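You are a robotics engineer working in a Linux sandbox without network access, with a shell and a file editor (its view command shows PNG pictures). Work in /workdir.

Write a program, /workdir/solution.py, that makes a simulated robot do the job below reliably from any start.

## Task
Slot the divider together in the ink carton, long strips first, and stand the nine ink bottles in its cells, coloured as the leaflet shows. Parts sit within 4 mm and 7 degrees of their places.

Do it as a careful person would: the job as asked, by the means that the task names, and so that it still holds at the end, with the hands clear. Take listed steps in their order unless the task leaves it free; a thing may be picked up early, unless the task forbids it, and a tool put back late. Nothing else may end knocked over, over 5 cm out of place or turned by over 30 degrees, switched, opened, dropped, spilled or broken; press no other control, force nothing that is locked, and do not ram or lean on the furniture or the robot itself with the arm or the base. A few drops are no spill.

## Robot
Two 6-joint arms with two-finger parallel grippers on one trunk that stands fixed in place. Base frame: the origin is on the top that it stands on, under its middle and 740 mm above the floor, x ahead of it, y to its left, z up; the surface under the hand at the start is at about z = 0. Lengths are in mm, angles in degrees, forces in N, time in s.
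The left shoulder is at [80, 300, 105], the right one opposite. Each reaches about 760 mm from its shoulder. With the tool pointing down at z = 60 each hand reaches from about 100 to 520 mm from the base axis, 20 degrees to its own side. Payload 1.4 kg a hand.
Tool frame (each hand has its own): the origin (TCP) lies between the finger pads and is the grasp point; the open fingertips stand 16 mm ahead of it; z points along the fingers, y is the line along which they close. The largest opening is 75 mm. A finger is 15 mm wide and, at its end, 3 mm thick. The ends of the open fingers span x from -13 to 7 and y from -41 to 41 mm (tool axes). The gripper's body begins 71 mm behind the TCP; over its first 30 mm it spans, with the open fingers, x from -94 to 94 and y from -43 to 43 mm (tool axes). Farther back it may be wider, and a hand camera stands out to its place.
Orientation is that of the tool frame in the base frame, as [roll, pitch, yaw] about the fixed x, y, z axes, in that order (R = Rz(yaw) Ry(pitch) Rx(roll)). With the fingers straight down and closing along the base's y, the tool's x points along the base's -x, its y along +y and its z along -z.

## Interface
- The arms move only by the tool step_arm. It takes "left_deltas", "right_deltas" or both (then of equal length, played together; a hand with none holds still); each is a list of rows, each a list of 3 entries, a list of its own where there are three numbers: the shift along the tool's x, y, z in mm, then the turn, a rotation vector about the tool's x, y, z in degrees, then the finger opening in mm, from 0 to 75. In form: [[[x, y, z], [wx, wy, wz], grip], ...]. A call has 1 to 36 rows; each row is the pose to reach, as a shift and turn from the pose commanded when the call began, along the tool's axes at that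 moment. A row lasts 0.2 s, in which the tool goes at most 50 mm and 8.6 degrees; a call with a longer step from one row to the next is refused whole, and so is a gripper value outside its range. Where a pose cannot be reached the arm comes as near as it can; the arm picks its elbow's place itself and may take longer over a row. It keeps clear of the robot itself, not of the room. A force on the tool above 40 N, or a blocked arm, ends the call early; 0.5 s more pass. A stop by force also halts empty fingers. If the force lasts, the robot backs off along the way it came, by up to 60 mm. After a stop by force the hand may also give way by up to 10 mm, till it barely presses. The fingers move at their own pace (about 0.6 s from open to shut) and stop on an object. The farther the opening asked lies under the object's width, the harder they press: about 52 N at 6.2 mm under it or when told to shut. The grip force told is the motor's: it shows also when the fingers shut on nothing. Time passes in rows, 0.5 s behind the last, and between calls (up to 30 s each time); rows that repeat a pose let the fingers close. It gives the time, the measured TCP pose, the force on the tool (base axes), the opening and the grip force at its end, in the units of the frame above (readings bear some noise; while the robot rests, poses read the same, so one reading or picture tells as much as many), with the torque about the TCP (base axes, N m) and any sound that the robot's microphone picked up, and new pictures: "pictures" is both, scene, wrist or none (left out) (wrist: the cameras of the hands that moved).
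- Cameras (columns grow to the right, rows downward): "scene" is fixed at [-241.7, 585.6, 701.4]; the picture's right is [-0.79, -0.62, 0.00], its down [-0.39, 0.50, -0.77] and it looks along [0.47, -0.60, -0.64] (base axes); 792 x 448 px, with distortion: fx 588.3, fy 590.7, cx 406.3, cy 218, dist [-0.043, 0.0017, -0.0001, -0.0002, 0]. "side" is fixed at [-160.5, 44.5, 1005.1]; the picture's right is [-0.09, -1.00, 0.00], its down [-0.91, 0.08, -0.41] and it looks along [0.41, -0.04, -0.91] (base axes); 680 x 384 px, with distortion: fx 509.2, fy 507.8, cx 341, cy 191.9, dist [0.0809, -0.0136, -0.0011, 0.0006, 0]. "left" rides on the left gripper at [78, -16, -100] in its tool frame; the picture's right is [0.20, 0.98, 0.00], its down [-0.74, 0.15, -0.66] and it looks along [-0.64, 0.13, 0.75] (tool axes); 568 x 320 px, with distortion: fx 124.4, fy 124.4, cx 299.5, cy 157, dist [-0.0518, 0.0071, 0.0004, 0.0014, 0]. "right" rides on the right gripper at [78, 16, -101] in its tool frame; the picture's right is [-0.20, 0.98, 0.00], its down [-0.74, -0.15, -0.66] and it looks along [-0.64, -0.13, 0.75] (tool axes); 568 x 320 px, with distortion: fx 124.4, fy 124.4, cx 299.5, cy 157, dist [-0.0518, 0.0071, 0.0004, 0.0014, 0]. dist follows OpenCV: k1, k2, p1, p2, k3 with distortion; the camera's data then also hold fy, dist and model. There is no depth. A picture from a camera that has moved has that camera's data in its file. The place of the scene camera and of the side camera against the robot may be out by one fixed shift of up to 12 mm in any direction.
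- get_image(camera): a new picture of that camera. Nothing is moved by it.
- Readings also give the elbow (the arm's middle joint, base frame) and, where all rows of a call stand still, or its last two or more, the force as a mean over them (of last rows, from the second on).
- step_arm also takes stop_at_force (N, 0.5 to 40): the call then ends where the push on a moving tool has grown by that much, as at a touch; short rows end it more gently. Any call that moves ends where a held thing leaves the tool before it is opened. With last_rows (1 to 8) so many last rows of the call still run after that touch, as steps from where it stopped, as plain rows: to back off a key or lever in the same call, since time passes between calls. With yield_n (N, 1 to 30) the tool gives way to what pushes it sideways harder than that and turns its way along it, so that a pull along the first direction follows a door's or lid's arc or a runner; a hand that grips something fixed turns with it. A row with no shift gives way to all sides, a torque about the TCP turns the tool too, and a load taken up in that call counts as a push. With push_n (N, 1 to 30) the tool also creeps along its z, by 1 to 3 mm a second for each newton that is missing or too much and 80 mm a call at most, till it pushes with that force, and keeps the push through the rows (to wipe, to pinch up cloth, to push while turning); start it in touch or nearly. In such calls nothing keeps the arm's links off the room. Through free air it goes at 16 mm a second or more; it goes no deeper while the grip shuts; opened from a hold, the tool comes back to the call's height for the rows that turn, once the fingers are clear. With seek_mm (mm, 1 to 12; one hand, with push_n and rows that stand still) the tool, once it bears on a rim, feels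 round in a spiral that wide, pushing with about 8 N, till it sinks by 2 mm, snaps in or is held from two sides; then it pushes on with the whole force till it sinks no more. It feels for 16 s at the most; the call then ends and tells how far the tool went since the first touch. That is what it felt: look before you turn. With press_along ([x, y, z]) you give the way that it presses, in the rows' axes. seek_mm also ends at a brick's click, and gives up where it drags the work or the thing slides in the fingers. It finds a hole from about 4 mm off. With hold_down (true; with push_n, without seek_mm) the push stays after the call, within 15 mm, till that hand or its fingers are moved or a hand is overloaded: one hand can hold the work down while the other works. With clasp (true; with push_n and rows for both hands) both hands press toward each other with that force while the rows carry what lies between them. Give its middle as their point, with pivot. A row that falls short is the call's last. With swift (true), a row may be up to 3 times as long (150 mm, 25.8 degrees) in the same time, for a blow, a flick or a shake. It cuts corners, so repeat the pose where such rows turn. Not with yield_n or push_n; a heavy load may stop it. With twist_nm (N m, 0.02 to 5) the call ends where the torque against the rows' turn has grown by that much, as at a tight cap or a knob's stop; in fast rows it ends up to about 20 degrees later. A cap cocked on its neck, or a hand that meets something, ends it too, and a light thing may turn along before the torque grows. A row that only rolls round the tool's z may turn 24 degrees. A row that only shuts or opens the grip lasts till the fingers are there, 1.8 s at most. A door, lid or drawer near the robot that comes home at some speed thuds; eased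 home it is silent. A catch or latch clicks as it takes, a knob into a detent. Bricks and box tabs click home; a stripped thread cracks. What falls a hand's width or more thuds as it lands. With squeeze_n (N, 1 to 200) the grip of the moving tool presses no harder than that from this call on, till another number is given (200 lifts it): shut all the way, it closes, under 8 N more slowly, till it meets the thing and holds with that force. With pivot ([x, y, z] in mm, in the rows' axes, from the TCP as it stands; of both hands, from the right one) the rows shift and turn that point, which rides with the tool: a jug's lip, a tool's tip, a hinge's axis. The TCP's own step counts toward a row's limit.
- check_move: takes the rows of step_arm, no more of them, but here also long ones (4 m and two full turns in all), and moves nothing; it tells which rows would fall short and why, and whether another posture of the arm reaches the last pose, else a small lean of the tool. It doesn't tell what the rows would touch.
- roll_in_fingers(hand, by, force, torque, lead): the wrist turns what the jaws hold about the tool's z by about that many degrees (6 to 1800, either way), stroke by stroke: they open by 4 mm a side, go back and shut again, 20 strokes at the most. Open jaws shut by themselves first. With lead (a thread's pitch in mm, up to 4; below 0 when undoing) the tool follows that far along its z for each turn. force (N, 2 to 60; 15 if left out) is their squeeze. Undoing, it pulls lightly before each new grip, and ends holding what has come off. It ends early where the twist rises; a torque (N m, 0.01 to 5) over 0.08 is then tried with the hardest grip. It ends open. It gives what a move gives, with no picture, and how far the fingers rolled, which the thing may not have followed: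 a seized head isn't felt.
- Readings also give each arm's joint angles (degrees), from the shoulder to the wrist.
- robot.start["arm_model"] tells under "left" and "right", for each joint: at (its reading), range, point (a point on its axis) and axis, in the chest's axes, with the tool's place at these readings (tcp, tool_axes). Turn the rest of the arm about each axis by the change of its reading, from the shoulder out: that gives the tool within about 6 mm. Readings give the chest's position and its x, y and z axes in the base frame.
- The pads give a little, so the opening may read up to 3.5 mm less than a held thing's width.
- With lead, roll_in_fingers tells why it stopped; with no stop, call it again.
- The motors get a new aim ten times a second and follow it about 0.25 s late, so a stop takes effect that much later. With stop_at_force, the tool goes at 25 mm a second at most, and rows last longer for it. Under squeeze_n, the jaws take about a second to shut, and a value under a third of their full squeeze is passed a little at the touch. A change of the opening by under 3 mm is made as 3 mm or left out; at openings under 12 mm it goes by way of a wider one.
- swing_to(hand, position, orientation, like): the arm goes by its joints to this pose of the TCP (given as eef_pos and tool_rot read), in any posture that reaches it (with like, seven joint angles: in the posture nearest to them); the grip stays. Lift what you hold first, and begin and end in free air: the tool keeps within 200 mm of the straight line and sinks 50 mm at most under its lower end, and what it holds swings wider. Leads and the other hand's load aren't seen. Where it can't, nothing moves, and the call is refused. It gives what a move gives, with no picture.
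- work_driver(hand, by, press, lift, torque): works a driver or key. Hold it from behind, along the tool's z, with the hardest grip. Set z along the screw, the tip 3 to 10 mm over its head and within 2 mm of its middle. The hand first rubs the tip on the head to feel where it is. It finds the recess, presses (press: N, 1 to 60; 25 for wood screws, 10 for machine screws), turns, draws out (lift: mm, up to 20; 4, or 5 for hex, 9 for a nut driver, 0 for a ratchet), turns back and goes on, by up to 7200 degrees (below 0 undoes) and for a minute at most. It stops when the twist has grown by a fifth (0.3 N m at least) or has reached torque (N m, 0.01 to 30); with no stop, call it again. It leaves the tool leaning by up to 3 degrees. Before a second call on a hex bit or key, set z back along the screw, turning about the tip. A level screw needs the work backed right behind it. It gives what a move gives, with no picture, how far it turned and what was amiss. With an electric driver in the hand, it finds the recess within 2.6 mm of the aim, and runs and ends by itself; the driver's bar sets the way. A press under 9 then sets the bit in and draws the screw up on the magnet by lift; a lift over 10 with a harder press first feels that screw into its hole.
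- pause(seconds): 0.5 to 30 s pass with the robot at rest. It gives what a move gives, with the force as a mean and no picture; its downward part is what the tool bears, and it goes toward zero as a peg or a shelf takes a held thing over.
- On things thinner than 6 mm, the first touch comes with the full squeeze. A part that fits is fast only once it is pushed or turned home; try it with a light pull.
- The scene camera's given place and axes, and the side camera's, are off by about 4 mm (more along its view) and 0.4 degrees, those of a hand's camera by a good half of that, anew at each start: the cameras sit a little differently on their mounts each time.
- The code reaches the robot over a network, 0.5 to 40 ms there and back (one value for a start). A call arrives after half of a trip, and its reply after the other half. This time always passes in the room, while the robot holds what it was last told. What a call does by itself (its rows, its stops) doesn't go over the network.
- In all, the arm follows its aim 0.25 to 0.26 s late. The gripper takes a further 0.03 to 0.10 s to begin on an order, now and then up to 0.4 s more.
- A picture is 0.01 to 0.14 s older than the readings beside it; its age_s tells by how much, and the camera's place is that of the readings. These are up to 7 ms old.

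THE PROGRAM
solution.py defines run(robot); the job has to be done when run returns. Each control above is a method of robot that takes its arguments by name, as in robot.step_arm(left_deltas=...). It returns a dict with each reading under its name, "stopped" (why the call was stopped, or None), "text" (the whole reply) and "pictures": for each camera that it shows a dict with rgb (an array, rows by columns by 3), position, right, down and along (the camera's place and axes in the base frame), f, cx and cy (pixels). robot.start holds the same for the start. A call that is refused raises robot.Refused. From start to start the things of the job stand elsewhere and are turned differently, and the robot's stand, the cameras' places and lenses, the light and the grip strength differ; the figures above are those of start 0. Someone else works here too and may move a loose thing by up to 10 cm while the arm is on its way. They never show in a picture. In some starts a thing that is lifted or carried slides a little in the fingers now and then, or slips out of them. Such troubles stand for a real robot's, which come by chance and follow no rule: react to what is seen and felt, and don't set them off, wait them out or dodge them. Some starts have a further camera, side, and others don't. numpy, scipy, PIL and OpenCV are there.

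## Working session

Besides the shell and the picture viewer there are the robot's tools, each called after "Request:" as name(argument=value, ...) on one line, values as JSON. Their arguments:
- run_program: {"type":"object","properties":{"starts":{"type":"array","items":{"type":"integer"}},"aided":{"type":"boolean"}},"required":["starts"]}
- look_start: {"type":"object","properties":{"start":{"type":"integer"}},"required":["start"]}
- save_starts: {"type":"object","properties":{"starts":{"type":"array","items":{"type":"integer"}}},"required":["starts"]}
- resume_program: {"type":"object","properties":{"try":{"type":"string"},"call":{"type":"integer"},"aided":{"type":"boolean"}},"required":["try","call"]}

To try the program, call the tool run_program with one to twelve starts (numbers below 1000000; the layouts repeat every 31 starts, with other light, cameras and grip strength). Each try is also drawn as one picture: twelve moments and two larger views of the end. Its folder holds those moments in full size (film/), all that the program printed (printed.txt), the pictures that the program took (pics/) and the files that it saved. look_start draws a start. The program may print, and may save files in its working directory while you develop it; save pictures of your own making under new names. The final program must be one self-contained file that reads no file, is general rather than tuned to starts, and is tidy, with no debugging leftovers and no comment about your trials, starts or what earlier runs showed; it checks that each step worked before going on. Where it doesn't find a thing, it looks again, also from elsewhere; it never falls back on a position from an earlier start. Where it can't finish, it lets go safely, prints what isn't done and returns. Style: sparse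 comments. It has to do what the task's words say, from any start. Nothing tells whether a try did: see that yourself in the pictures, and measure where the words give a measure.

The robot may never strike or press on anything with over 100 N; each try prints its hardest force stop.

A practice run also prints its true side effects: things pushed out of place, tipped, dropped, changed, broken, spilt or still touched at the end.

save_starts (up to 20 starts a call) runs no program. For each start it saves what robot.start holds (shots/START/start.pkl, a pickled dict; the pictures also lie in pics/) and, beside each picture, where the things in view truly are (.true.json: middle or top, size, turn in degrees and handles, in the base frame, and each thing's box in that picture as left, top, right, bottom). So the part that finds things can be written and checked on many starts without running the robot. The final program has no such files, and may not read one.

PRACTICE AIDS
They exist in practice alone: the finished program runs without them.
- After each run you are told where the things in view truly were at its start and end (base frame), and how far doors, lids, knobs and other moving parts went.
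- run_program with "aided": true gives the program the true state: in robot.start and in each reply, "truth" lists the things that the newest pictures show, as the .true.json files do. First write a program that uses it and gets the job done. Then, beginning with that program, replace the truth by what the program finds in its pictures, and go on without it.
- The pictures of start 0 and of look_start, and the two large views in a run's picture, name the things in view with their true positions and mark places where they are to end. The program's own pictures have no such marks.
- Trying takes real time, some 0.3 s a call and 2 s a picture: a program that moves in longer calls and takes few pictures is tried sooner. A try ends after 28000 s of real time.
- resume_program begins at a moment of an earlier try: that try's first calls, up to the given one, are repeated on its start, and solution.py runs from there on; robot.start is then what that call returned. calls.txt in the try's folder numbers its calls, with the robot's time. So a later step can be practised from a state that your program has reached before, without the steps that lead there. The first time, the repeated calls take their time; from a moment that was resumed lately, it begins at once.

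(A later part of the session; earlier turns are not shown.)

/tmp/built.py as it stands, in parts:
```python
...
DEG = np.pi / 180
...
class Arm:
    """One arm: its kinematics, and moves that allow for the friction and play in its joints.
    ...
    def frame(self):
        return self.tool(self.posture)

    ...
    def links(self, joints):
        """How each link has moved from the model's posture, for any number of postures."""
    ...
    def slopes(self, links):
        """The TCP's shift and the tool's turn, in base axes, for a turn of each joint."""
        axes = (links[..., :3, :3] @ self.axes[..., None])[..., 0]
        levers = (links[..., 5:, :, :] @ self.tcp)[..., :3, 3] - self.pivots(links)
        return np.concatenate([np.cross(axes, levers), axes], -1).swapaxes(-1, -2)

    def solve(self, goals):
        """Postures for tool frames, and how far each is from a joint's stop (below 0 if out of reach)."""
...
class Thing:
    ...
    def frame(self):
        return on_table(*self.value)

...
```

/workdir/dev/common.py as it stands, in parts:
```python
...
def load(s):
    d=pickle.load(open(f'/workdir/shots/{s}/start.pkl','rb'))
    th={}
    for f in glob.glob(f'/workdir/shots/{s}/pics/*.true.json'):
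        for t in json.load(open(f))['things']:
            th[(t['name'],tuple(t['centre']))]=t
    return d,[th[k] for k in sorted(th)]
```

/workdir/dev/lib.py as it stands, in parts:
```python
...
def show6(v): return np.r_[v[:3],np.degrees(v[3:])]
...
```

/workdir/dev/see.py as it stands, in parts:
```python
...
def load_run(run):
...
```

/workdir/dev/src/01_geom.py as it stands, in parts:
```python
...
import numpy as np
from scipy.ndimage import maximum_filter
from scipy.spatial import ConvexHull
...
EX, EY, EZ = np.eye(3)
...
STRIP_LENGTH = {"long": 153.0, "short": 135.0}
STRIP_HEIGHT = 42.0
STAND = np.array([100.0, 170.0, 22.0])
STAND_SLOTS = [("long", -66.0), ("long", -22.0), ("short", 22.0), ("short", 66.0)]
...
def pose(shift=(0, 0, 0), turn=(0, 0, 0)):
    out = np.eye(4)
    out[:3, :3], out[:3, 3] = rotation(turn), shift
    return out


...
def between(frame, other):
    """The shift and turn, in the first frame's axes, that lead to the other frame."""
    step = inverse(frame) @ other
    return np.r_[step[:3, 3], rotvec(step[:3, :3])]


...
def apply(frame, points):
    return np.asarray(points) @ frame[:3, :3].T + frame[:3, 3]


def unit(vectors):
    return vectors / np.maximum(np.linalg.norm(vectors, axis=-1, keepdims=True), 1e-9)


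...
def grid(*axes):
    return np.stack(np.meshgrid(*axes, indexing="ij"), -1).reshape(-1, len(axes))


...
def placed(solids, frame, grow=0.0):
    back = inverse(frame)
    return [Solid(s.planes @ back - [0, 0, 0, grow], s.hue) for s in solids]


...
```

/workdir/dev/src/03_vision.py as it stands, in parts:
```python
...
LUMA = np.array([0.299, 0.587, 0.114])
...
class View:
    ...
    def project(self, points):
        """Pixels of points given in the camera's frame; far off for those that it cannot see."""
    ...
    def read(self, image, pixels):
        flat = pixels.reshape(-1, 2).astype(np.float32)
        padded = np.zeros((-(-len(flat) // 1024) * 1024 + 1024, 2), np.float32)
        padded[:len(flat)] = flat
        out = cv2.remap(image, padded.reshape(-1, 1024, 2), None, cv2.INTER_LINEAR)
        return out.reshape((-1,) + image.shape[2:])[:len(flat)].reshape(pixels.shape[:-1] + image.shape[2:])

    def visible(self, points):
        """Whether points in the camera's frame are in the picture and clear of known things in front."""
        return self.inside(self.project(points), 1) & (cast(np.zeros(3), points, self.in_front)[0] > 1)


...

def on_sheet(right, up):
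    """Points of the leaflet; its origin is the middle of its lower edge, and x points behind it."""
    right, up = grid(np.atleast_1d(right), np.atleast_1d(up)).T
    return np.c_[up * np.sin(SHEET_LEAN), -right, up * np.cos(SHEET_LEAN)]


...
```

```bash
cd /workdir/dev; cat > lagfit.py <<'E'
from lib import *
import pickle,sys,glob
from scipy.optimize import minimize
D=[]; st=pickle.load(open('/workdir/shots/0/start.pkl','rb'))
for d in sorted(glob.glob('/workdir/runs/01[56]*')):
    M=pickle.load(open(d+'/moves.pkl','rb'))
    for h in ('left','right'):
        m=[x for x in M if x[0]==h]
        if sum(x[6] for x in m)<25: continue
        arm=Arm(type('r',(),dict(start=st)),h); A=lambda k:np.array([x[k] for x in m])
        q=A(8); g=arm.slopes(arm.links(q))[:,2]/400
        D.append(dict(name=d[-7:]+h[0],q=q/DEG,lag=(A(7)-q)/DEG,way=A(3),moved=A(4),rows=A(5),learn=A(6),g=g,step=(A(2)-A(1))/DEG,err=(A(9)-A(2))/DEG,pace=A(12),F=A(11)))
def kern(d,j,k,p):
    q=d['q'][k][:,:5]; w=d['way'][k,j]; g=d['g'][k,j]; t=np.flatnonzero(k)
    s0,s1,s2,f0,f1,f2,n,L,s3,Lj=np.exp(p)
    kq=np.exp(-np.linalg.norm(q[:,None]-q,axis=-1)/L); kj=np.exp(-abs(d['q'][k,j][:,None]-d['q'][k,j])/Lj)
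    return s0**2+s1**2*np.outer(g,g)+s2**2*kq+s3**2*kj+np.outer(w,w)*(f0**2+f1**2*np.outer(abs(g),abs(g))+f2**2*kq)+n**2*np.eye(len(q))
if __name__=='__main__':
  for j in range(6):
    sel=[(d,d['learn']&d['moved'][:,j]) for d in D]
    X=lambda d,k:np.c_[d['way'][k,j],d['way'][k,j]*abs(d['g'][k,j]),d['g'][k,j],d['way'][k,j]*(d['rows'][k]>2)]
    b=np.linalg.lstsq(np.vstack([X(d,k) for d,k in sel]),np.concatenate([d['lag'][k,j] for d,k in sel]),rcond=None)[0]
    def inn(p):
        out=[];ll=0
        for d,k in sel:
            C=np.linalg.cholesky(kern(d,j,k,p)); z=np.linalg.solve(C,d['lag'][k,j]-X(d,k)@b); out.append(z*np.diag(C)); ll+=z@z/2+np.log(np.diag(C)).sum()
        return ll,np.concatenate(out)
    r=minimize(lambda p:inn(p)[0]+0.05*((p-p0)**2).sum(),p0:=np.log([.2,.1,.1,.1,.1,.05,.1,30,.1,5]),method='L-BFGS-B')
    e=inn(r.x)[1]; cur=np.concatenate([d['err'][k,j] for d,k in sel])
    print('J',j+1,'n',len(e),'mean',b,'hyp',np.exp(r.x),'rms %.3f now %.3f'%(e.std(),np.sqrt((cur**2).mean())))
E
python3 lagfit.py
```

```text
J 1 n 134 mean [ 0.36  0.    0.   -0.02] hyp [ 0.07  0.1   0.18  0.03  0.1   0.06  0.1  42.36  0.09  2.25] rms 0.202 now 0.235
J 2 n 331 mean [ 0.23  1.14  0.08 -0.19] hyp [ 0.02  0.02  0.16  0.02  0.07  0.06  0.17 11.78  0.16  0.66] rms 0.268 now 0.376
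J 3 n 397 mean [ 0.95 -0.07  0.26 -0.01] hyp [ 0.03  0.07  0.13  0.01  0.02  0.02  0.22 21.81  0.13  0.21] rms 0.279 now 0.343
J 4 n 468 mean [ 0.88  1.15  0.76 -0.11] hyp [0.02 0.56 0.28 0.01 0.22 0.02 0.06 0.8  0.02 3.52] rms 0.276 now 0.338
J 5 n 205 mean [ 0.79  1.39  2.08 -0.02] hyp [ 0.03  0.08  0.08  0.1   0.08  0.02  0.15 71.82  0.11  0.34] rms 0.203 now 0.296
J 6 n 217 mean [  0.87 -13.98   0.6    0.01] hyp [ 0.07  0.1   0.13  0.03  0.1   0.13  0.08 32.55  0.17  0.51] rms 0.237 now 0.273
```

```bash
cd /workdir/dev; cat > z.py <<'E'
from lagfit import *
for j in range(6):
    sel=[(d,d['learn']&d['moved'][:,j]) for d in D]
    P=np.exp(np.linspace(np.log(0.5),np.log(40),3000)); pw=np.zeros((2,len(P))); tot=0; R=[]
    for d,k in sel:
        X=np.c_[d['way'][k,j],d['way'][k,j]*abs(d['g'][k,j])*(j==1),np.ones(k.sum())]
        r=d['lag'][k,j]-X@np.linalg.lstsq(X,d['lag'][k,j],rcond=None)[0]; tot+=r@r; q=d['q'][k,j]
        for i,w in enumerate((1,d['way'][k,j])): pw[i]+=2*abs(np.exp(2j*np.pi*q/P[:,None])@(r*w))**2/len(q)
        R.append(np.c_[r*d['way'][k,j],abs(d['step'][k,j]),d['rows'][k],d['pace'][k]])
    R=np.vstack(R)
    print('J',j+1,[('%.2f'%P[p.argmax()],'%.2f'%(p.max()/tot),'%.2f'%(np.median(p)/tot)) for p in pw],'by step',' '.join('%.2f±%.2f'%(R[k,0].mean(),R[k,0].std()) for lo,hi in [(0,.3),(.3,.6),(.6,1.5),(1.5,4),(4,10),(10,200)] if (k:=(R[:,1]>=lo)&(R[:,1]<hi)).any()))
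E
python3 z.py
```

```text
J 1 [('2.32', '0.25', '0.10'), ('3.47', '0.22', '0.08')] by step 0.03±0.16 0.01±0.19 -0.03±0.16 -0.05±0.14 0.04±0.18 0.01±0.23
J 2 [('5.52', '0.24', '0.13'), ('5.26', '0.19', '0.11')] by step -0.04±0.25 0.16±0.47 0.00±0.24 0.04±0.19 -0.05±0.29 -0.12±0.27
J 3 [('1.17', '0.11', '0.04'), ('1.43', '0.09', '0.03')] by step -0.11±0.17 -0.04±0.47 0.02±0.33 -0.00±0.26 -0.02±0.24 0.03±0.26
J 4 [('1.73', '0.07', '0.04'), ('0.94', '0.06', '0.03')] by step -0.03±0.30 0.00±0.42 0.01±0.35 -0.04±0.31 -0.05±0.28 0.11±0.27
J 5 [('6.02', '0.19', '0.08'), ('1.37', '0.16', '0.07')] by step -0.06±0.15 -0.02±0.22 -0.02±0.16 -0.02±0.25 0.03±0.23 0.08±0.21
J 6 [('0.61', '0.19', '0.07'), ('4.21', '0.16', '0.07')] by step -0.03±0.20 -0.02±0.18 -0.01±0.21 -0.11±0.21 -0.05±0.18 0.12±0.30
```

```bash
cd /workdir/dev; cat > z.py <<'E'
from lagfit import *
def kern(d,j,k,p):
    q=d['q'][:,j]; w=d['way'][k,j]; g=d['g'][k,j]
    s0,s2,L,f0,n,s3,f3,Lj,s4,f4,Lt=np.exp(p)
    Q=d['q'][k][:,:5]; kq=np.exp(-np.linalg.norm(Q[:,None]-Q,axis=-1)/L); kj=np.exp(-abs(q[k][:,None]-q[k])/Lj)
    tr=np.cumsum(abs(np.diff(q,prepend=q[0])))[k]; kt=np.exp(-abs(tr[:,None]-tr)/Lt)
    return s0**2+s2**2*kq+s3**2*kj+s4**2*kt+np.outer(w,w)*(f0**2+f3**2*kj+f4**2*kt)+n**2*np.eye(k.sum())
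print('s0 s2 L f0 n | s3 f3 Lj | s4 f4 Lt')
for j in range(6):
    sel=[(d,d['learn']&d['moved'][:,j]&(abs(d['F'][:,2])<7)) for d in D]
    X=lambda d,k:np.c_[d['way'][k,j],d['way'][k,j]*abs(d['g'][k,j])*(j in(1,3)),d['way'][k,j]*(d['rows'][k]>2)]
    b=np.linalg.lstsq(np.vstack([X(d,k) for d,k in sel]),np.concatenate([d['lag'][k,j] for d,k in sel]),rcond=None)[0]
    def inn(p):
        out=[];ll=0
        for d,k in sel:
            C=np.linalg.cholesky(kern(d,j,k,p)); z=np.linalg.solve(C,d['lag'][k,j]-X(d,k)@b); out.append(z*np.diag(C)); ll+=z@z/2+np.log(np.diag(C)).sum()
        return ll,np.concatenate(out)
    p0=np.log([.1,.1,30,.05,.1,.1,.1,1,.1,.1,1])
    r=minimize(lambda p:inn(p)[0]+0.2*((p-p0)**2).sum(),p0,method='L-BFGS-B')
    e=inn(r.x)[1]; small=np.concatenate([abs(d['step'][k,j])<0.8 for d,k in sel]); cur=np.concatenate([d['err'][k,j] for d,k in sel])
    print('J',j+1,b,np.exp(r.x),'rms small %.2f large %.2f now %.2f %.2f'%(e[small].std(),e[~small].std(),cur[small].std(),cur[~small].std()))
E
python3 z.py
```

```text
s0 s2 L f0 n | s3 f3 Lj | s4 f4 Lt
J 1 [ 0.36  0.   -0.02] [ 0.07  0.16 50.67  0.04  0.08  0.05  0.03  1.28  0.11  0.04  2.07] rms small 0.14 large 0.22 now 0.17 0.25
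J 2 [ 0.28  1.07 -0.22] [ 0.03  0.17 16.6   0.04  0.17  0.15  0.06  0.88  0.05  0.05  1.16] rms small 0.28 large 0.26 now 0.29 0.42
J 3 [ 0.87  0.   -0.01] [ 0.16  0.11 39.96  0.03  0.08  0.07  0.06  0.65  0.23  0.06  0.47] rms small 0.33 large 0.27 now 0.40 0.33
J 4 [ 0.84  1.43 -0.08] [ 0.06  0.17 10.54  0.02  0.06  0.05  0.03  0.41  0.17  0.15  0.3 ] rms small 0.28 large 0.28 now 0.29 0.35
J 5 [ 0.86  0.   -0.02] [ 0.04  0.12 44.4   0.08  0.11  0.11  0.08  0.79  0.09  0.06  0.47] rms small 0.17 large 0.25 now 0.24 0.34
J 6 [0.81 0.   0.01] [ 0.05  0.16 69.86  0.1   0.03  0.14  0.11  0.73  0.11  0.04  1.2 ] rms small 0.17 large 0.30 now 0.21 0.34
```

```bash
cd /workdir/dev; cat > z.py <<'E'
from lagfit import *
B={0:(.36,0),1:(.2,1.07),2:(.87,0),3:(.8,1.4),4:(.86,0),5:(.81,0)}
for d in D:
    d['res']=np.stack([d['lag'][:,j]-d['way'][:,j]*(B[j][0]+B[j][1]*abs(d['g'][:,j])) for j in range(6)],1)
    k=d['learn'][:,None]&d['moved']
    print(d['name'],' '.join('%+.2f±%.2f'%(np.median(d['res'][k[:,j],j]),1.48*np.median(abs(d['res'][k[:,j],j]-np.median(d['res'][k[:,j],j])))) for j in range(6)))
d=D[4]; print(d['name'])
for i in range(14,58):
    print('%2d %d'%(d['rows'][i],d['learn'][i]),' | '.join('%7.2f %+6.2f %s'%(d['q'][i,j],d['step'][i,j],'%+.2f'%d['res'][i,j] if d['moved'][i,j] else '     ') for j in (1,2,3)))
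E
python3 z.py
```

```text
_start0l -0.00±0.11 -0.05±0.23 -0.20±0.21 +0.03±0.29 +0.03±0.26 -0.01±0.14
start13r -0.05±0.10 -0.11±0.26 -0.12±0.22 +0.04±0.25 +0.02±0.12 -0.06±0.21
_start0l +0.00±0.24 -0.18±0.17 -0.06±0.22 -0.11±0.23 -0.04±0.16 -0.02±0.23
_start0r +0.06±0.12 -0.05±0.30 -0.26±0.39 -0.02±0.24 -0.24±0.17 +0.17±0.37
start13r -0.03±0.20 -0.14±0.23 -0.14±0.29 -0.13±0.22 +0.08±0.17 +0.08±0.14
start20l +0.05±0.21 -0.18±0.23 -0.11±0.17 +0.06±0.27 -0.03±0.40 +0.08±0.27
_start6l -0.14±0.24 -0.12±0.33 -0.26±0.28 +0.02±0.32 +0.07±0.24 -0.14±0.31
start13r
 1 1   20.20  -0.43 -0.19 |   96.36  +0.00       |   56.55  -0.35 +0.05
 1 1   19.82  -0.40 -0.20 |   96.40  +0.00       |   55.98  -0.32 +0.46
 6 0   19.27  -0.46 -0.13 |   91.51  -4.43 +0.06 |   61.86  +5.56 -0.21
 7 0   19.60  -0.03       |   77.67 -13.87 -0.32 |   75.77 +14.02 +0.19
42 1   12.94  -6.99 -0.14 |   88.43 +10.47 -0.58 |   69.10  -6.62 +0.34
 2 1   19.38  +6.18 -0.40 |   82.18  -5.88 -0.18 |   74.00  +5.23 +0.51
 2 1   25.64  +6.51 -0.06 |   77.20  -5.17 -0.48 |   79.27  +5.23 +0.45
 1 1   26.62  +0.34 -0.78 |   76.49  +0.00       |   79.28  -0.24 -0.08
 1 1   26.42  -0.47 -0.48 |   76.72  +0.46 -0.22 |   79.01  +0.00      
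 1 1   25.76  -0.45 -0.25 |   77.05  +0.47 -0.10 |   79.01  +0.00      
 1 1   25.84  +0.33 -0.10 |   77.15  +0.00       |   79.02  +0.00      
 6 1   25.83  +0.08       |   79.91  +2.60 -0.33 |   76.08  -2.55 +0.36
 9 0   25.54  +0.00       |   83.03  +3.13 -0.23 |   73.20  -2.89 +0.18
 8 0   26.26  +1.11       |   87.94  +4.37 -0.79 |   67.59  -5.17 +0.62
 1 1   26.35  +0.34 -0.05 |   87.92  +0.00       |   67.08  -0.22 +0.47
 1 1   26.60  +0.24 -0.13 |   87.89  +0.00       |   67.99  +0.28 +0.01
 1 1   26.59  +0.00       |   87.93  +0.00       |   67.53  -0.49 +0.22
 5 0   26.86  +0.65       |   88.53  +0.48       |   66.79  -0.92      
 7 1   25.53  -0.94       |   82.93  -5.49 -0.31 |   73.61  +6.44 -0.17
 7 1   12.53 -12.61 +0.06 |   88.19  +5.33 -0.11 |   69.47  -4.65 -0.24
37 1   23.45 +10.58 -0.36 |   72.44 -15.39 -0.03 |   77.70  +7.94      
 7 1   22.88  -0.60       |   87.36 +14.87 -0.10 |   63.20 -14.39 -0.25
 5 1   23.40  +0.87       |   91.32  +3.67 -0.40 |   58.32  -4.52 +0.11
 6 0   22.94  -0.27       |   87.23  -4.65 -0.41 |   63.40  +5.46 +0.08
 7 0   23.07  +0.39 -0.02 |   72.32 -15.12 -0.27 |   77.74 +14.63 +0.22
40 1    2.64 -20.25 -0.07 |   99.80 +26.94 -0.61 |   67.57  -9.70 +0.44
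 2 1    9.27  +6.37 -0.35 |   94.71  -4.82 -0.38 |   71.76  +4.67 +0.50
 2 1   15.04  +5.99 -0.05 |   90.99  -3.87 -0.59 |   76.75  +4.85 +0.35
 1 1   15.46  +0.41 -0.13 |   90.84  +0.00       |   77.28  +0.00      
 1 1   15.47  +0.00       |   90.83  +0.00       |   76.97  -0.44 +0.11
 5 1   15.42  -0.08       |   93.22  +2.71 +0.09 |   74.21  -3.07 -0.15
 9 0   15.72  +0.32       |   97.18  +3.47 -0.41 |   69.76  -4.18 +0.27
 7 0   16.92  +1.22       |  101.28  +3.65 -0.38 |   64.57  -4.91 +0.27
 1 1   16.84  +0.00       |  101.34  +0.00       |   64.01  -0.27 +0.28
 1 1   16.87  +0.00       |  101.31  +0.00       |   64.96  +0.22 -0.23
 1 1   16.82  +0.00       |  101.34  +0.00       |   64.52  -0.63 -0.13
 1 1   16.81  +0.00       |  101.36  +0.00       |   64.05  -0.26 +0.24
 1 1   16.88  +0.00       |  101.33  +0.00       |   64.37  +0.22 -0.06
 2 0   17.16  +0.53 +0.13 |  102.20  +0.65 -0.12 |   63.73  -0.99 -0.34
 7 1   15.96  -1.34       |   96.32  -5.22 +0.06 |   70.67  +6.56 -0.34
 7 1    2.94 -13.01 -0.09 |   99.75  +3.36 +0.13 |   68.81  -2.26 -0.35
37 1   19.38 +16.51 -0.15 |   78.60 -21.24 -0.20 |   67.01  -1.12      
 7 1   19.76  +0.38       |   92.59 +13.54 -0.26 |   53.35 -13.34 -0.01
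 5 1   20.79  +0.99 -0.19 |   96.40  +3.33 -0.72 |   48.61  -4.43 +0.30
```

```bash
cd /workdir/dev; python3 - <<'E'
p='src/03_vision.py'; s=open(p).read()
s=s.replace('''def on_sheet(right, up):''','''class Flutes:
    """The pattern on a held strip's top edge; it tells how the strip has slid between the fingers."""

    def __init__(self, view, length, frame):
        along = np.arange(1.0, length - 1, 0.8) - length / 2
        self.points = grid([-1.3, 0, 1.3], along, [STRIP_HEIGHT / 2])[:, [1, 0, 2]].reshape(3, -1, 3)
        self.points = self.points[:, view.visible(apply(frame, self.points[1]))]
        self.pattern = self.sample(view, frame[None])[0]

    def sample(self, view, frames):
        seen = np.einsum("nij,rkj->nrki", frames[:, :3, :3], self.points) + frames[:, None, None, :3, 3]
        shades = np.log(view.read(view.rgb @ LUMA.astype(np.float32), view.project(seen.astype(np.float32))) + 4)
        return shades - gaussian_filter1d(shades, 4.0)

    def find(self, view, frame, pinch):
        """The strip's frame near a guess, turning about the pinch point, and how well the pattern matches there."""
        clear = view.visible(apply(frame, self.points[1]))
        pattern, best = unit((self.pattern * clear).ravel()), np.zeros(3)
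        for step, counts in [(1.0, (7, 8, 16)), (0.25, (4, 4, 4))]:
            moves = best + grid(*[np.arange(-n, n + 1) for n in counts]) * step * [1.0, 1.5, 1.5]
            frames = np.tile(np.eye(4), (len(moves), 1, 1))
            frames[:, :3, :3] = Rotation.from_rotvec(moves[:, 2:] * DEG * EY).as_matrix()
            frames[:, :3, 3] = pinch + moves[:, :1] * EX + moves[:, 1:2] * EZ - frames[:, :3, :3] @ pinch
            match = unit((self.sample(view, frame @ frames) * clear).reshape(len(moves), -1)) @ pattern
            k = (match - 0.02 * np.sqrt(np.linalg.norm(moves, axis=1))).argmax()
            best = moves[k]
        return frame @ frames[k], match[k]


def on_sheet(right, up):''')
open(p,'w').write(s)
p='src/01_geom.py'; s=open(p).read()
s=s.replace("import maximum_filter","import gaussian_filter1d, maximum_filter")
open(p,'w').write(s)
E
cat > z.py <<'E'
from see import *
import time
rng=np.random.default_rng(0)
for run in ['016_start0','016_start13','016_start6','016_start20']:
    views,fits=load_run(run); last=None; out=''
    for n,tag,m,fr,front,g in fits:
        if tag!='held' or isinstance(m,BottleModel): continue
        v=views[n]; v.in_front=front; L=153 if len(m.solids)==1 else 135
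        if last is None or n>last+1: fl=Flutes(v,L,g); out+='\n%d %d:'%(n,L); last=n; continue
        last=n
        c=[f for f in fits if f[0]==n and f[1]=='carton']
        if c: v.in_front=front+placed(c[0][2].solids[:4],c[0][3],1.0)
        pinch=np.array([0,0,13.]); t=time.time()
        f,sc=fl.find(v,g,pinch); a=show6(between(g,f))[[0,2,4]]
        d=rng.uniform(-1,1,3)*[4,7,10]; g2=g@pose(pinch+[d[0],0,d[1]],d[2]*DEG*EY)@pose(-pinch)
        f,sc2=fl.find(v,g2,pinch); b=show6(between(g,f))[[0,2,4]]
        out+=' %.2f(%.0f %.0f %.0f)/%.2f(%.0f %.0f %.0f)'%(sc,*a,sc2,*b)
    print(run,out.replace('-0 ','0 ').replace('-0)','0)'),time.time()-t)
E
python3 z.py
```

```text
016_start0 
12 153: 0.97(0 0 0)/0.96(0 0 0) 0.96(0 0 0)/0.96(0 0 0) 0.96(0 0 0)/0.96(0 0 0) 0.95(0 0 0)/0.95(0 0 0)
21 153: 0.96(0 0 0)/0.96(0 0 0) 0.96(0 0 0)/0.96(0 0 0) 0.95(0 0 0)/0.95(0 0 -1) 0.87(0 0 -1)/0.87(1 0 -2)
30 135: 0.96(0 0 0)/0.96(0 0 0) 0.96(0 0 0)/0.96(0 0 0) 0.95(0 0 0)/0.95(0 0 0) 0.95(0 0 0)/0.95(0 0 0)
39 135: 0.97(0 0 0)/0.97(0 0 0) 0.97(0 0 0)/0.97(0 0 0) 0.96(0 0 0)/0.96(0 0 0) 0.96(0 0 0)/0.96(0 0 1) 0.49518609046936035
016_start13 
18 153: 0.91(0 0 0)/0.91(0 0 0) 0.92(0 0 0)/0.92(0 0 0) 0.92(0 0 0)/0.92(0 0 0) 0.90(0 0 0)/0.91(0 0 0)
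27 153: 0.89(0 0 0)/0.90(0 0 0) 0.87(0 0 0)/0.88(-1 0 1) 0.89(0 0 0)/0.90(0 0 0) 0.84(0 0 0)/0.85(-1 0 1)
36 135: 0.94(0 0 0)/0.95(0 0 0) 0.93(0 0 0)/0.94(0 0 0) 0.92(0 0 0)/0.94(0 0 1) 0.92(0 0 0)/0.93(0 0 0)
45 135: 0.97(0 0 0)/0.97(0 0 0) 0.96(0 0 0)/0.95(0 0 0) 0.93(0 0 0)/0.93(0 0 0) 0.95(0 0 0)/0.95(0 0 0) 0.482222318649292
016_start6 
12 153: 0.92(0 0 0)/0.92(0 0 0) 0.94(0 0 0)/0.93(1 1 -1) 0.92(0 0 0)/0.91(0 0 -1) 0.86(0 0 0)/0.86(0 -1 0)
21 153: 0.87(0 0 0)/0.87(0 0 0) 0.87(0 0 0)/0.87(0 0 0) 0.89(0 0 0)/0.90(0 1 -1) 0.76(0 0 0)/0.76(0 0 -1)
30 135: 0.94(0 0 0)/0.95(0 0 0) 0.93(0 0 0)/0.93(0 0 0) 0.93(0 0 0)/0.94(0 0 0) 0.92(0 0 0)/0.93(0 0 0)
39 135: 0.94(0 0 0)/0.93(1 0 0) 0.95(0 0 0)/0.95(0 0 0) 0.93(0 0 0)/0.93(0 0 0) 0.94(0 0 0)/0.94(0 0 0) 0.5191042423248291
016_start20 
12 153: 0.98(0 0 0)/0.97(0 0 -1) 0.98(0 0 0)/0.97(0 0 0) 0.97(0 0 0)/0.97(0 0 0) 0.97(0 0 0)/0.96(0 0 0)
21 153: 0.97(0 0 0)/0.96(0 0 0) 0.97(0 0 0)/0.97(0 0 0) 0.97(0 0 0)/0.97(0 0 0) 0.97(0 0 0)/0.97(0 0 0)
30 135: 0.98(0 0 0)/0.98(0 0 0) 0.98(0 0 0)/0.98(0 0 0) 0.98(0 0 0)/0.98(0 0 0) 0.98(0 0 0)/0.99(0 0 0)
39 135: 0.97(0 0 0)/0.97(0 0 0) 0.96(0 0 0)/0.97(-1 0 0) 0.96(0 0 0)/0.97(0 0 0) 0.97(0 0 0)/0.97(0 0 0) 0.48444628715515137
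```

```bash
cd /workdir/dev; cat > z.py <<'E'
from see import *
def periodic(view,length,frame,period):
    along=np.arange(3.0,length-3,0.8)-length/2; ys=np.arange(-6,6.1,0.5)
    pts=apply(frame,grid(ys,along,[21])[:,[1,0,2]]).reshape(len(ys),-1,3)
    clear=view.visible(pts[len(ys)//2]); sh=np.log(view.read(view.rgb@LUMA.astype(np.float32),view.project(pts))+4)
    sh=(sh-gaussian_filter1d(sh,4.0))*clear
    return (sh@np.exp(2j*np.pi*along/period))/np.sqrt(max(clear.sum(),1)/2*(sh**2).sum(1)+1e-9),clear.mean()
for run in ['016_start0','016_start13','016_start6','016_start20']:
    views,fits=load_run(run)
    for n,tag,m,fr,front,g in [f for f in fits if f[1]=='held'][:11:10]:
        v=views[n]; v.in_front=front; L=153 if len(m.solids)==1 else 135
        P=np.arange(3,12,0.02); A=np.array([periodic(v,L,g,p)[0] for p in P]); k=abs(A).max(1).argmax()
        print(run,n,L,'%.2f'%P[k],abs(A[k])[7:18],np.angle(A[k])[9:16].round(1))
E
python3 z.py; python3 see.py 016_start20 3 5 265,40,345,150 12r 30r 35r
```

```text
016_start0 12 153 7.64 [0.27 0.42 0.55 0.62 0.43 0.43 0.85 0.92 0.94 0.92 0.78] [-1.4 -1.1 -0.9  1.8  2.1  2.1  2.2]
016_start0 30 135 7.58 [0.58 0.84 0.88 0.88 0.82 0.46 0.84 0.89 0.92 0.85 0.67] [-1.  -1.  -0.8  0.6  1.9  2.1  2.2]
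016_start13 18 153 7.58 [0.19 0.59 0.84 0.87 0.8  0.48 0.36 0.54 0.42 0.16 0.16] [ 2.4  2.4  2.4  2.5 -1.2 -1.1 -1.1]
016_start13 36 135 7.68 [0.28 0.68 0.93 0.95 0.87 0.28 0.8  0.9  0.89 0.76 0.28] [3.1 3.1 3.1 2.4 0.  0.  0. ]
016_start6 12 153 7.74 [0.82 0.9  0.85 0.61 0.19 0.54 0.71 0.73 0.56 0.08 0.24] [-1.7 -1.6 -0.4  1.1  1.2  1.2  1.3]
016_start6 30 135 7.96 [0.78 0.88 0.88 0.8  0.1  0.82 0.91 0.93 0.82 0.57 0.24] [-1.3 -1.4 -0.8  1.8  1.8  1.9  2. ]
016_start20 12 153 7.76 [0.3  0.62 0.76 0.77 0.6  0.16 0.42 0.63 0.47 0.06 0.04] [-2.4 -2.5 -2.5 -2.9  0.9  0.7  0.9]
016_start20 30 135 7.86 [0.41 0.84 0.91 0.93 0.8  0.22 0.81 0.93 0.96 0.82 0.32] [-2.2 -2.1 -2.1  0.2  0.9  0.9  1.1]
```

View /tmp/m.png

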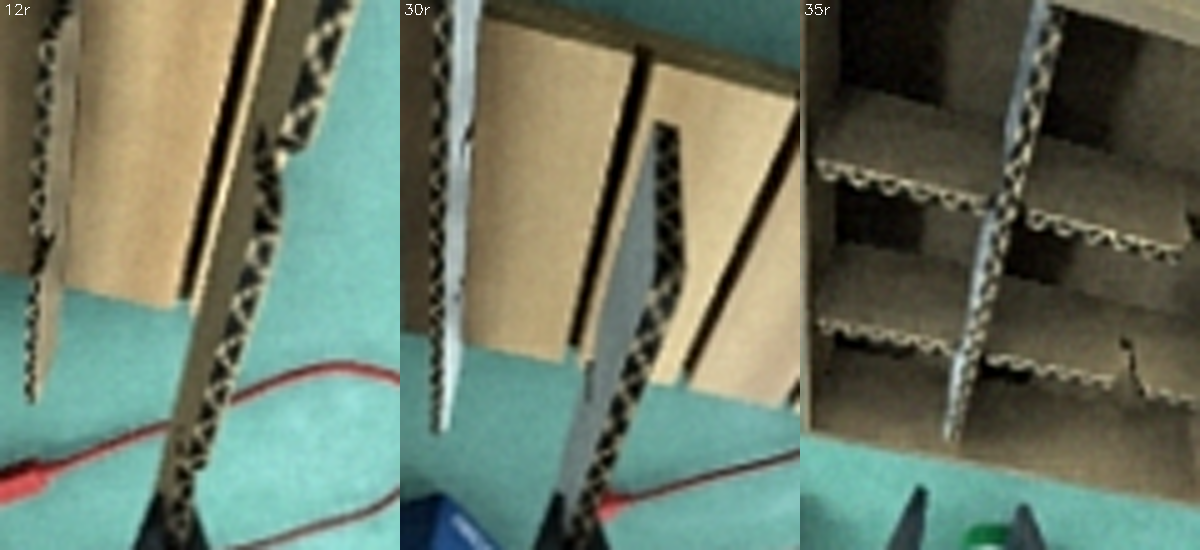

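```bash
cd /workdir/dev; python3 - <<'E'
p='src/03_vision.py'; s=open(p).read()
s=s.replace('''class Flutes:''','''def shades(view, points):
    """Brightness along rows of points in the camera's frame, less its slow changes."""
    light = np.log(view.read(view.rgb @ LUMA.astype(np.float32), view.project(points.astype(np.float32))) + 4)
    return light - gaussian_filter1d(light, 4.0)


def top_edge(length, across):
    along = np.arange(1.0, length - 1, 0.8) - length / 2
    return grid(across, along, [STRIP_HEIGHT / 2])[:, [1, 0, 2]].reshape(len(across), -1, 3)


def zigzag(view, length, frame):
    """How clearly a strip's fluted top edge shows within a few mm of the frame; None if it is hidden."""
    points = top_edge(length, np.arange(-4.5, 4.6, 0.5))
    seen = apply(frame, points)
    pixels = view.project(seen[9])
    clear = view.visible(seen[9]) & (np.linalg.norm(np.gradient(pixels, axis=0), axis=1) > 0.36)
    if clear.sum() < 30:
        return None
    light = shades(view, seen)
    ripple = (light[4:] - light[:-4]) * clear
    wave = ripple * np.exp(2j * np.pi * points[0, :, 0] / FLUTE_PITCH)
    tuned = 2 * abs(gaussian_filter1d(wave, 10.0)) ** 2 / gaussian_filter1d(clear + 1e-6, 10.0)
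    return (tuned[:, clear].sum(1) / (gaussian_filter1d(ripple ** 2, 10.0)[:, clear] + 0.002).sum(1)).max()


class Flutes:''')
a=s.index("        along = np.arange(1.0, length - 1, 0.8) - length / 2\n        self.points"); b=s.index("    def find(self, view, frame, pinch)")
s=s[:a]+'''        points = top_edge(length, [-1.3, 0, 1.3])
        self.points = points[:, view.visible(apply(frame, points[1]))]
        self.pattern = shades(view, apply(frame, self.points))

'''+s[b:]
s=s.replace('''            match = unit((self.sample(view, frame @ frames) * clear).reshape(len(moves), -1)) @ pattern
''','''            frames = frame @ frames
            seen = np.einsum("nij,rkj->nrki", frames[:, :3, :3], self.points) + frames[:, None, None, :3, 3]
            match = unit((shades(view, seen) * clear).reshape(len(moves), -1)) @ pattern
''').replace("return frame @ frames[k], match[k]","return frames[k], match[k]")
open(p,'w').write(s)
p='src/01_geom.py'; s=open(p).read()
s=s.replace("STRIP_HEIGHT = 42.0\n","STRIP_HEIGHT, FLUTE_PITCH = 42.0, 7.7\n")
open(p,'w').write(s)
E
cat > z.py <<'E'
from see import *
for run in ['014','016_start0','016_start13','016_start6','016_start20']:
    views,fits=load_run(run); out=''
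    for n,tag,m,fr,front,g in fits:
        if tag!='carton' or any(f[0]==n and f[1]=='held' for f in fits): continue
        v=views[n]; k=min(4,len(m.solids)-5 if len(m.solids)<8 else 2+(len(m.solids)-7)//2)
        if len(front)>60 and k==4 and out.count('|')>3: continue
        v.in_front=front+placed(m.solids[:4],fr,1.0)
        out+=' | %d '%n+' '.join(('%.2f' if j<k else '(%.2f)')%(zigzag(v,153 if j<2 else 135,fr@STRIP_SEATS[j]) or 0) for j in range(4))
    print(run,out)
E
python3 z.py
```

```text
014  | 19 0.81 (0.04) (0.15) (0.07) | 30 0.84 0.05 (0.12) (0.11) | 41 0.70 0.08 0.91 (0.23)
016_start0  | 17 0.82 (0.03) (0.21) (0.07) | 26 0.82 0.82 (0.18) (0.11) | 35 0.81 0.41 0.89 (0.18) | 44 0.81 0.38 0.87 0.90 | 52 0.84 0.71 0.89 0.00 | 60 0.79 0.81 0.87 0.93 | 68 0.84 0.55 0.72 0.91
016_start13  | 23 0.82 (0.17) (0.18) (0.38) | 32 0.79 0.86 (0.21) (0.26) | 41 0.66 0.23 0.93 (0.22) | 50 0.74 0.28 0.88 0.93 | 58 0.68 0.29 0.89 0.94 | 66 0.31 0.28 0.69 0.93 | 74 0.72 0.20 0.92 0.80 | 82 0.68 0.28 0.90 0.90 | 90 0.58 0.33 0.87 0.91
016_start6  | 17 0.80 (0.15) (0.25) (0.33) | 26 0.71 0.82 (0.21) (0.20) | 35 0.65 0.81 0.93 (0.16) | 44 0.62 0.84 0.94 0.93 | 52 0.66 0.52 0.82 0.89 | 60 0.52 0.28 0.23 0.78 | 68 0.34 0.54 0.00 0.46 | 76 0.75 0.43 0.92 0.76 | 84 0.49 0.39 0.89 0.86
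016_start20  | 17 0.86 (0.15) (0.24) (0.21) | 26 0.85 0.89 (0.13) (0.18) | 35 0.75 0.79 0.94 (0.30) | 44 0.66 0.79 0.94 0.93 | 52 0.76 0.69 0.89 0.69 | 60 0.80 0.83 0.92 0.84
```

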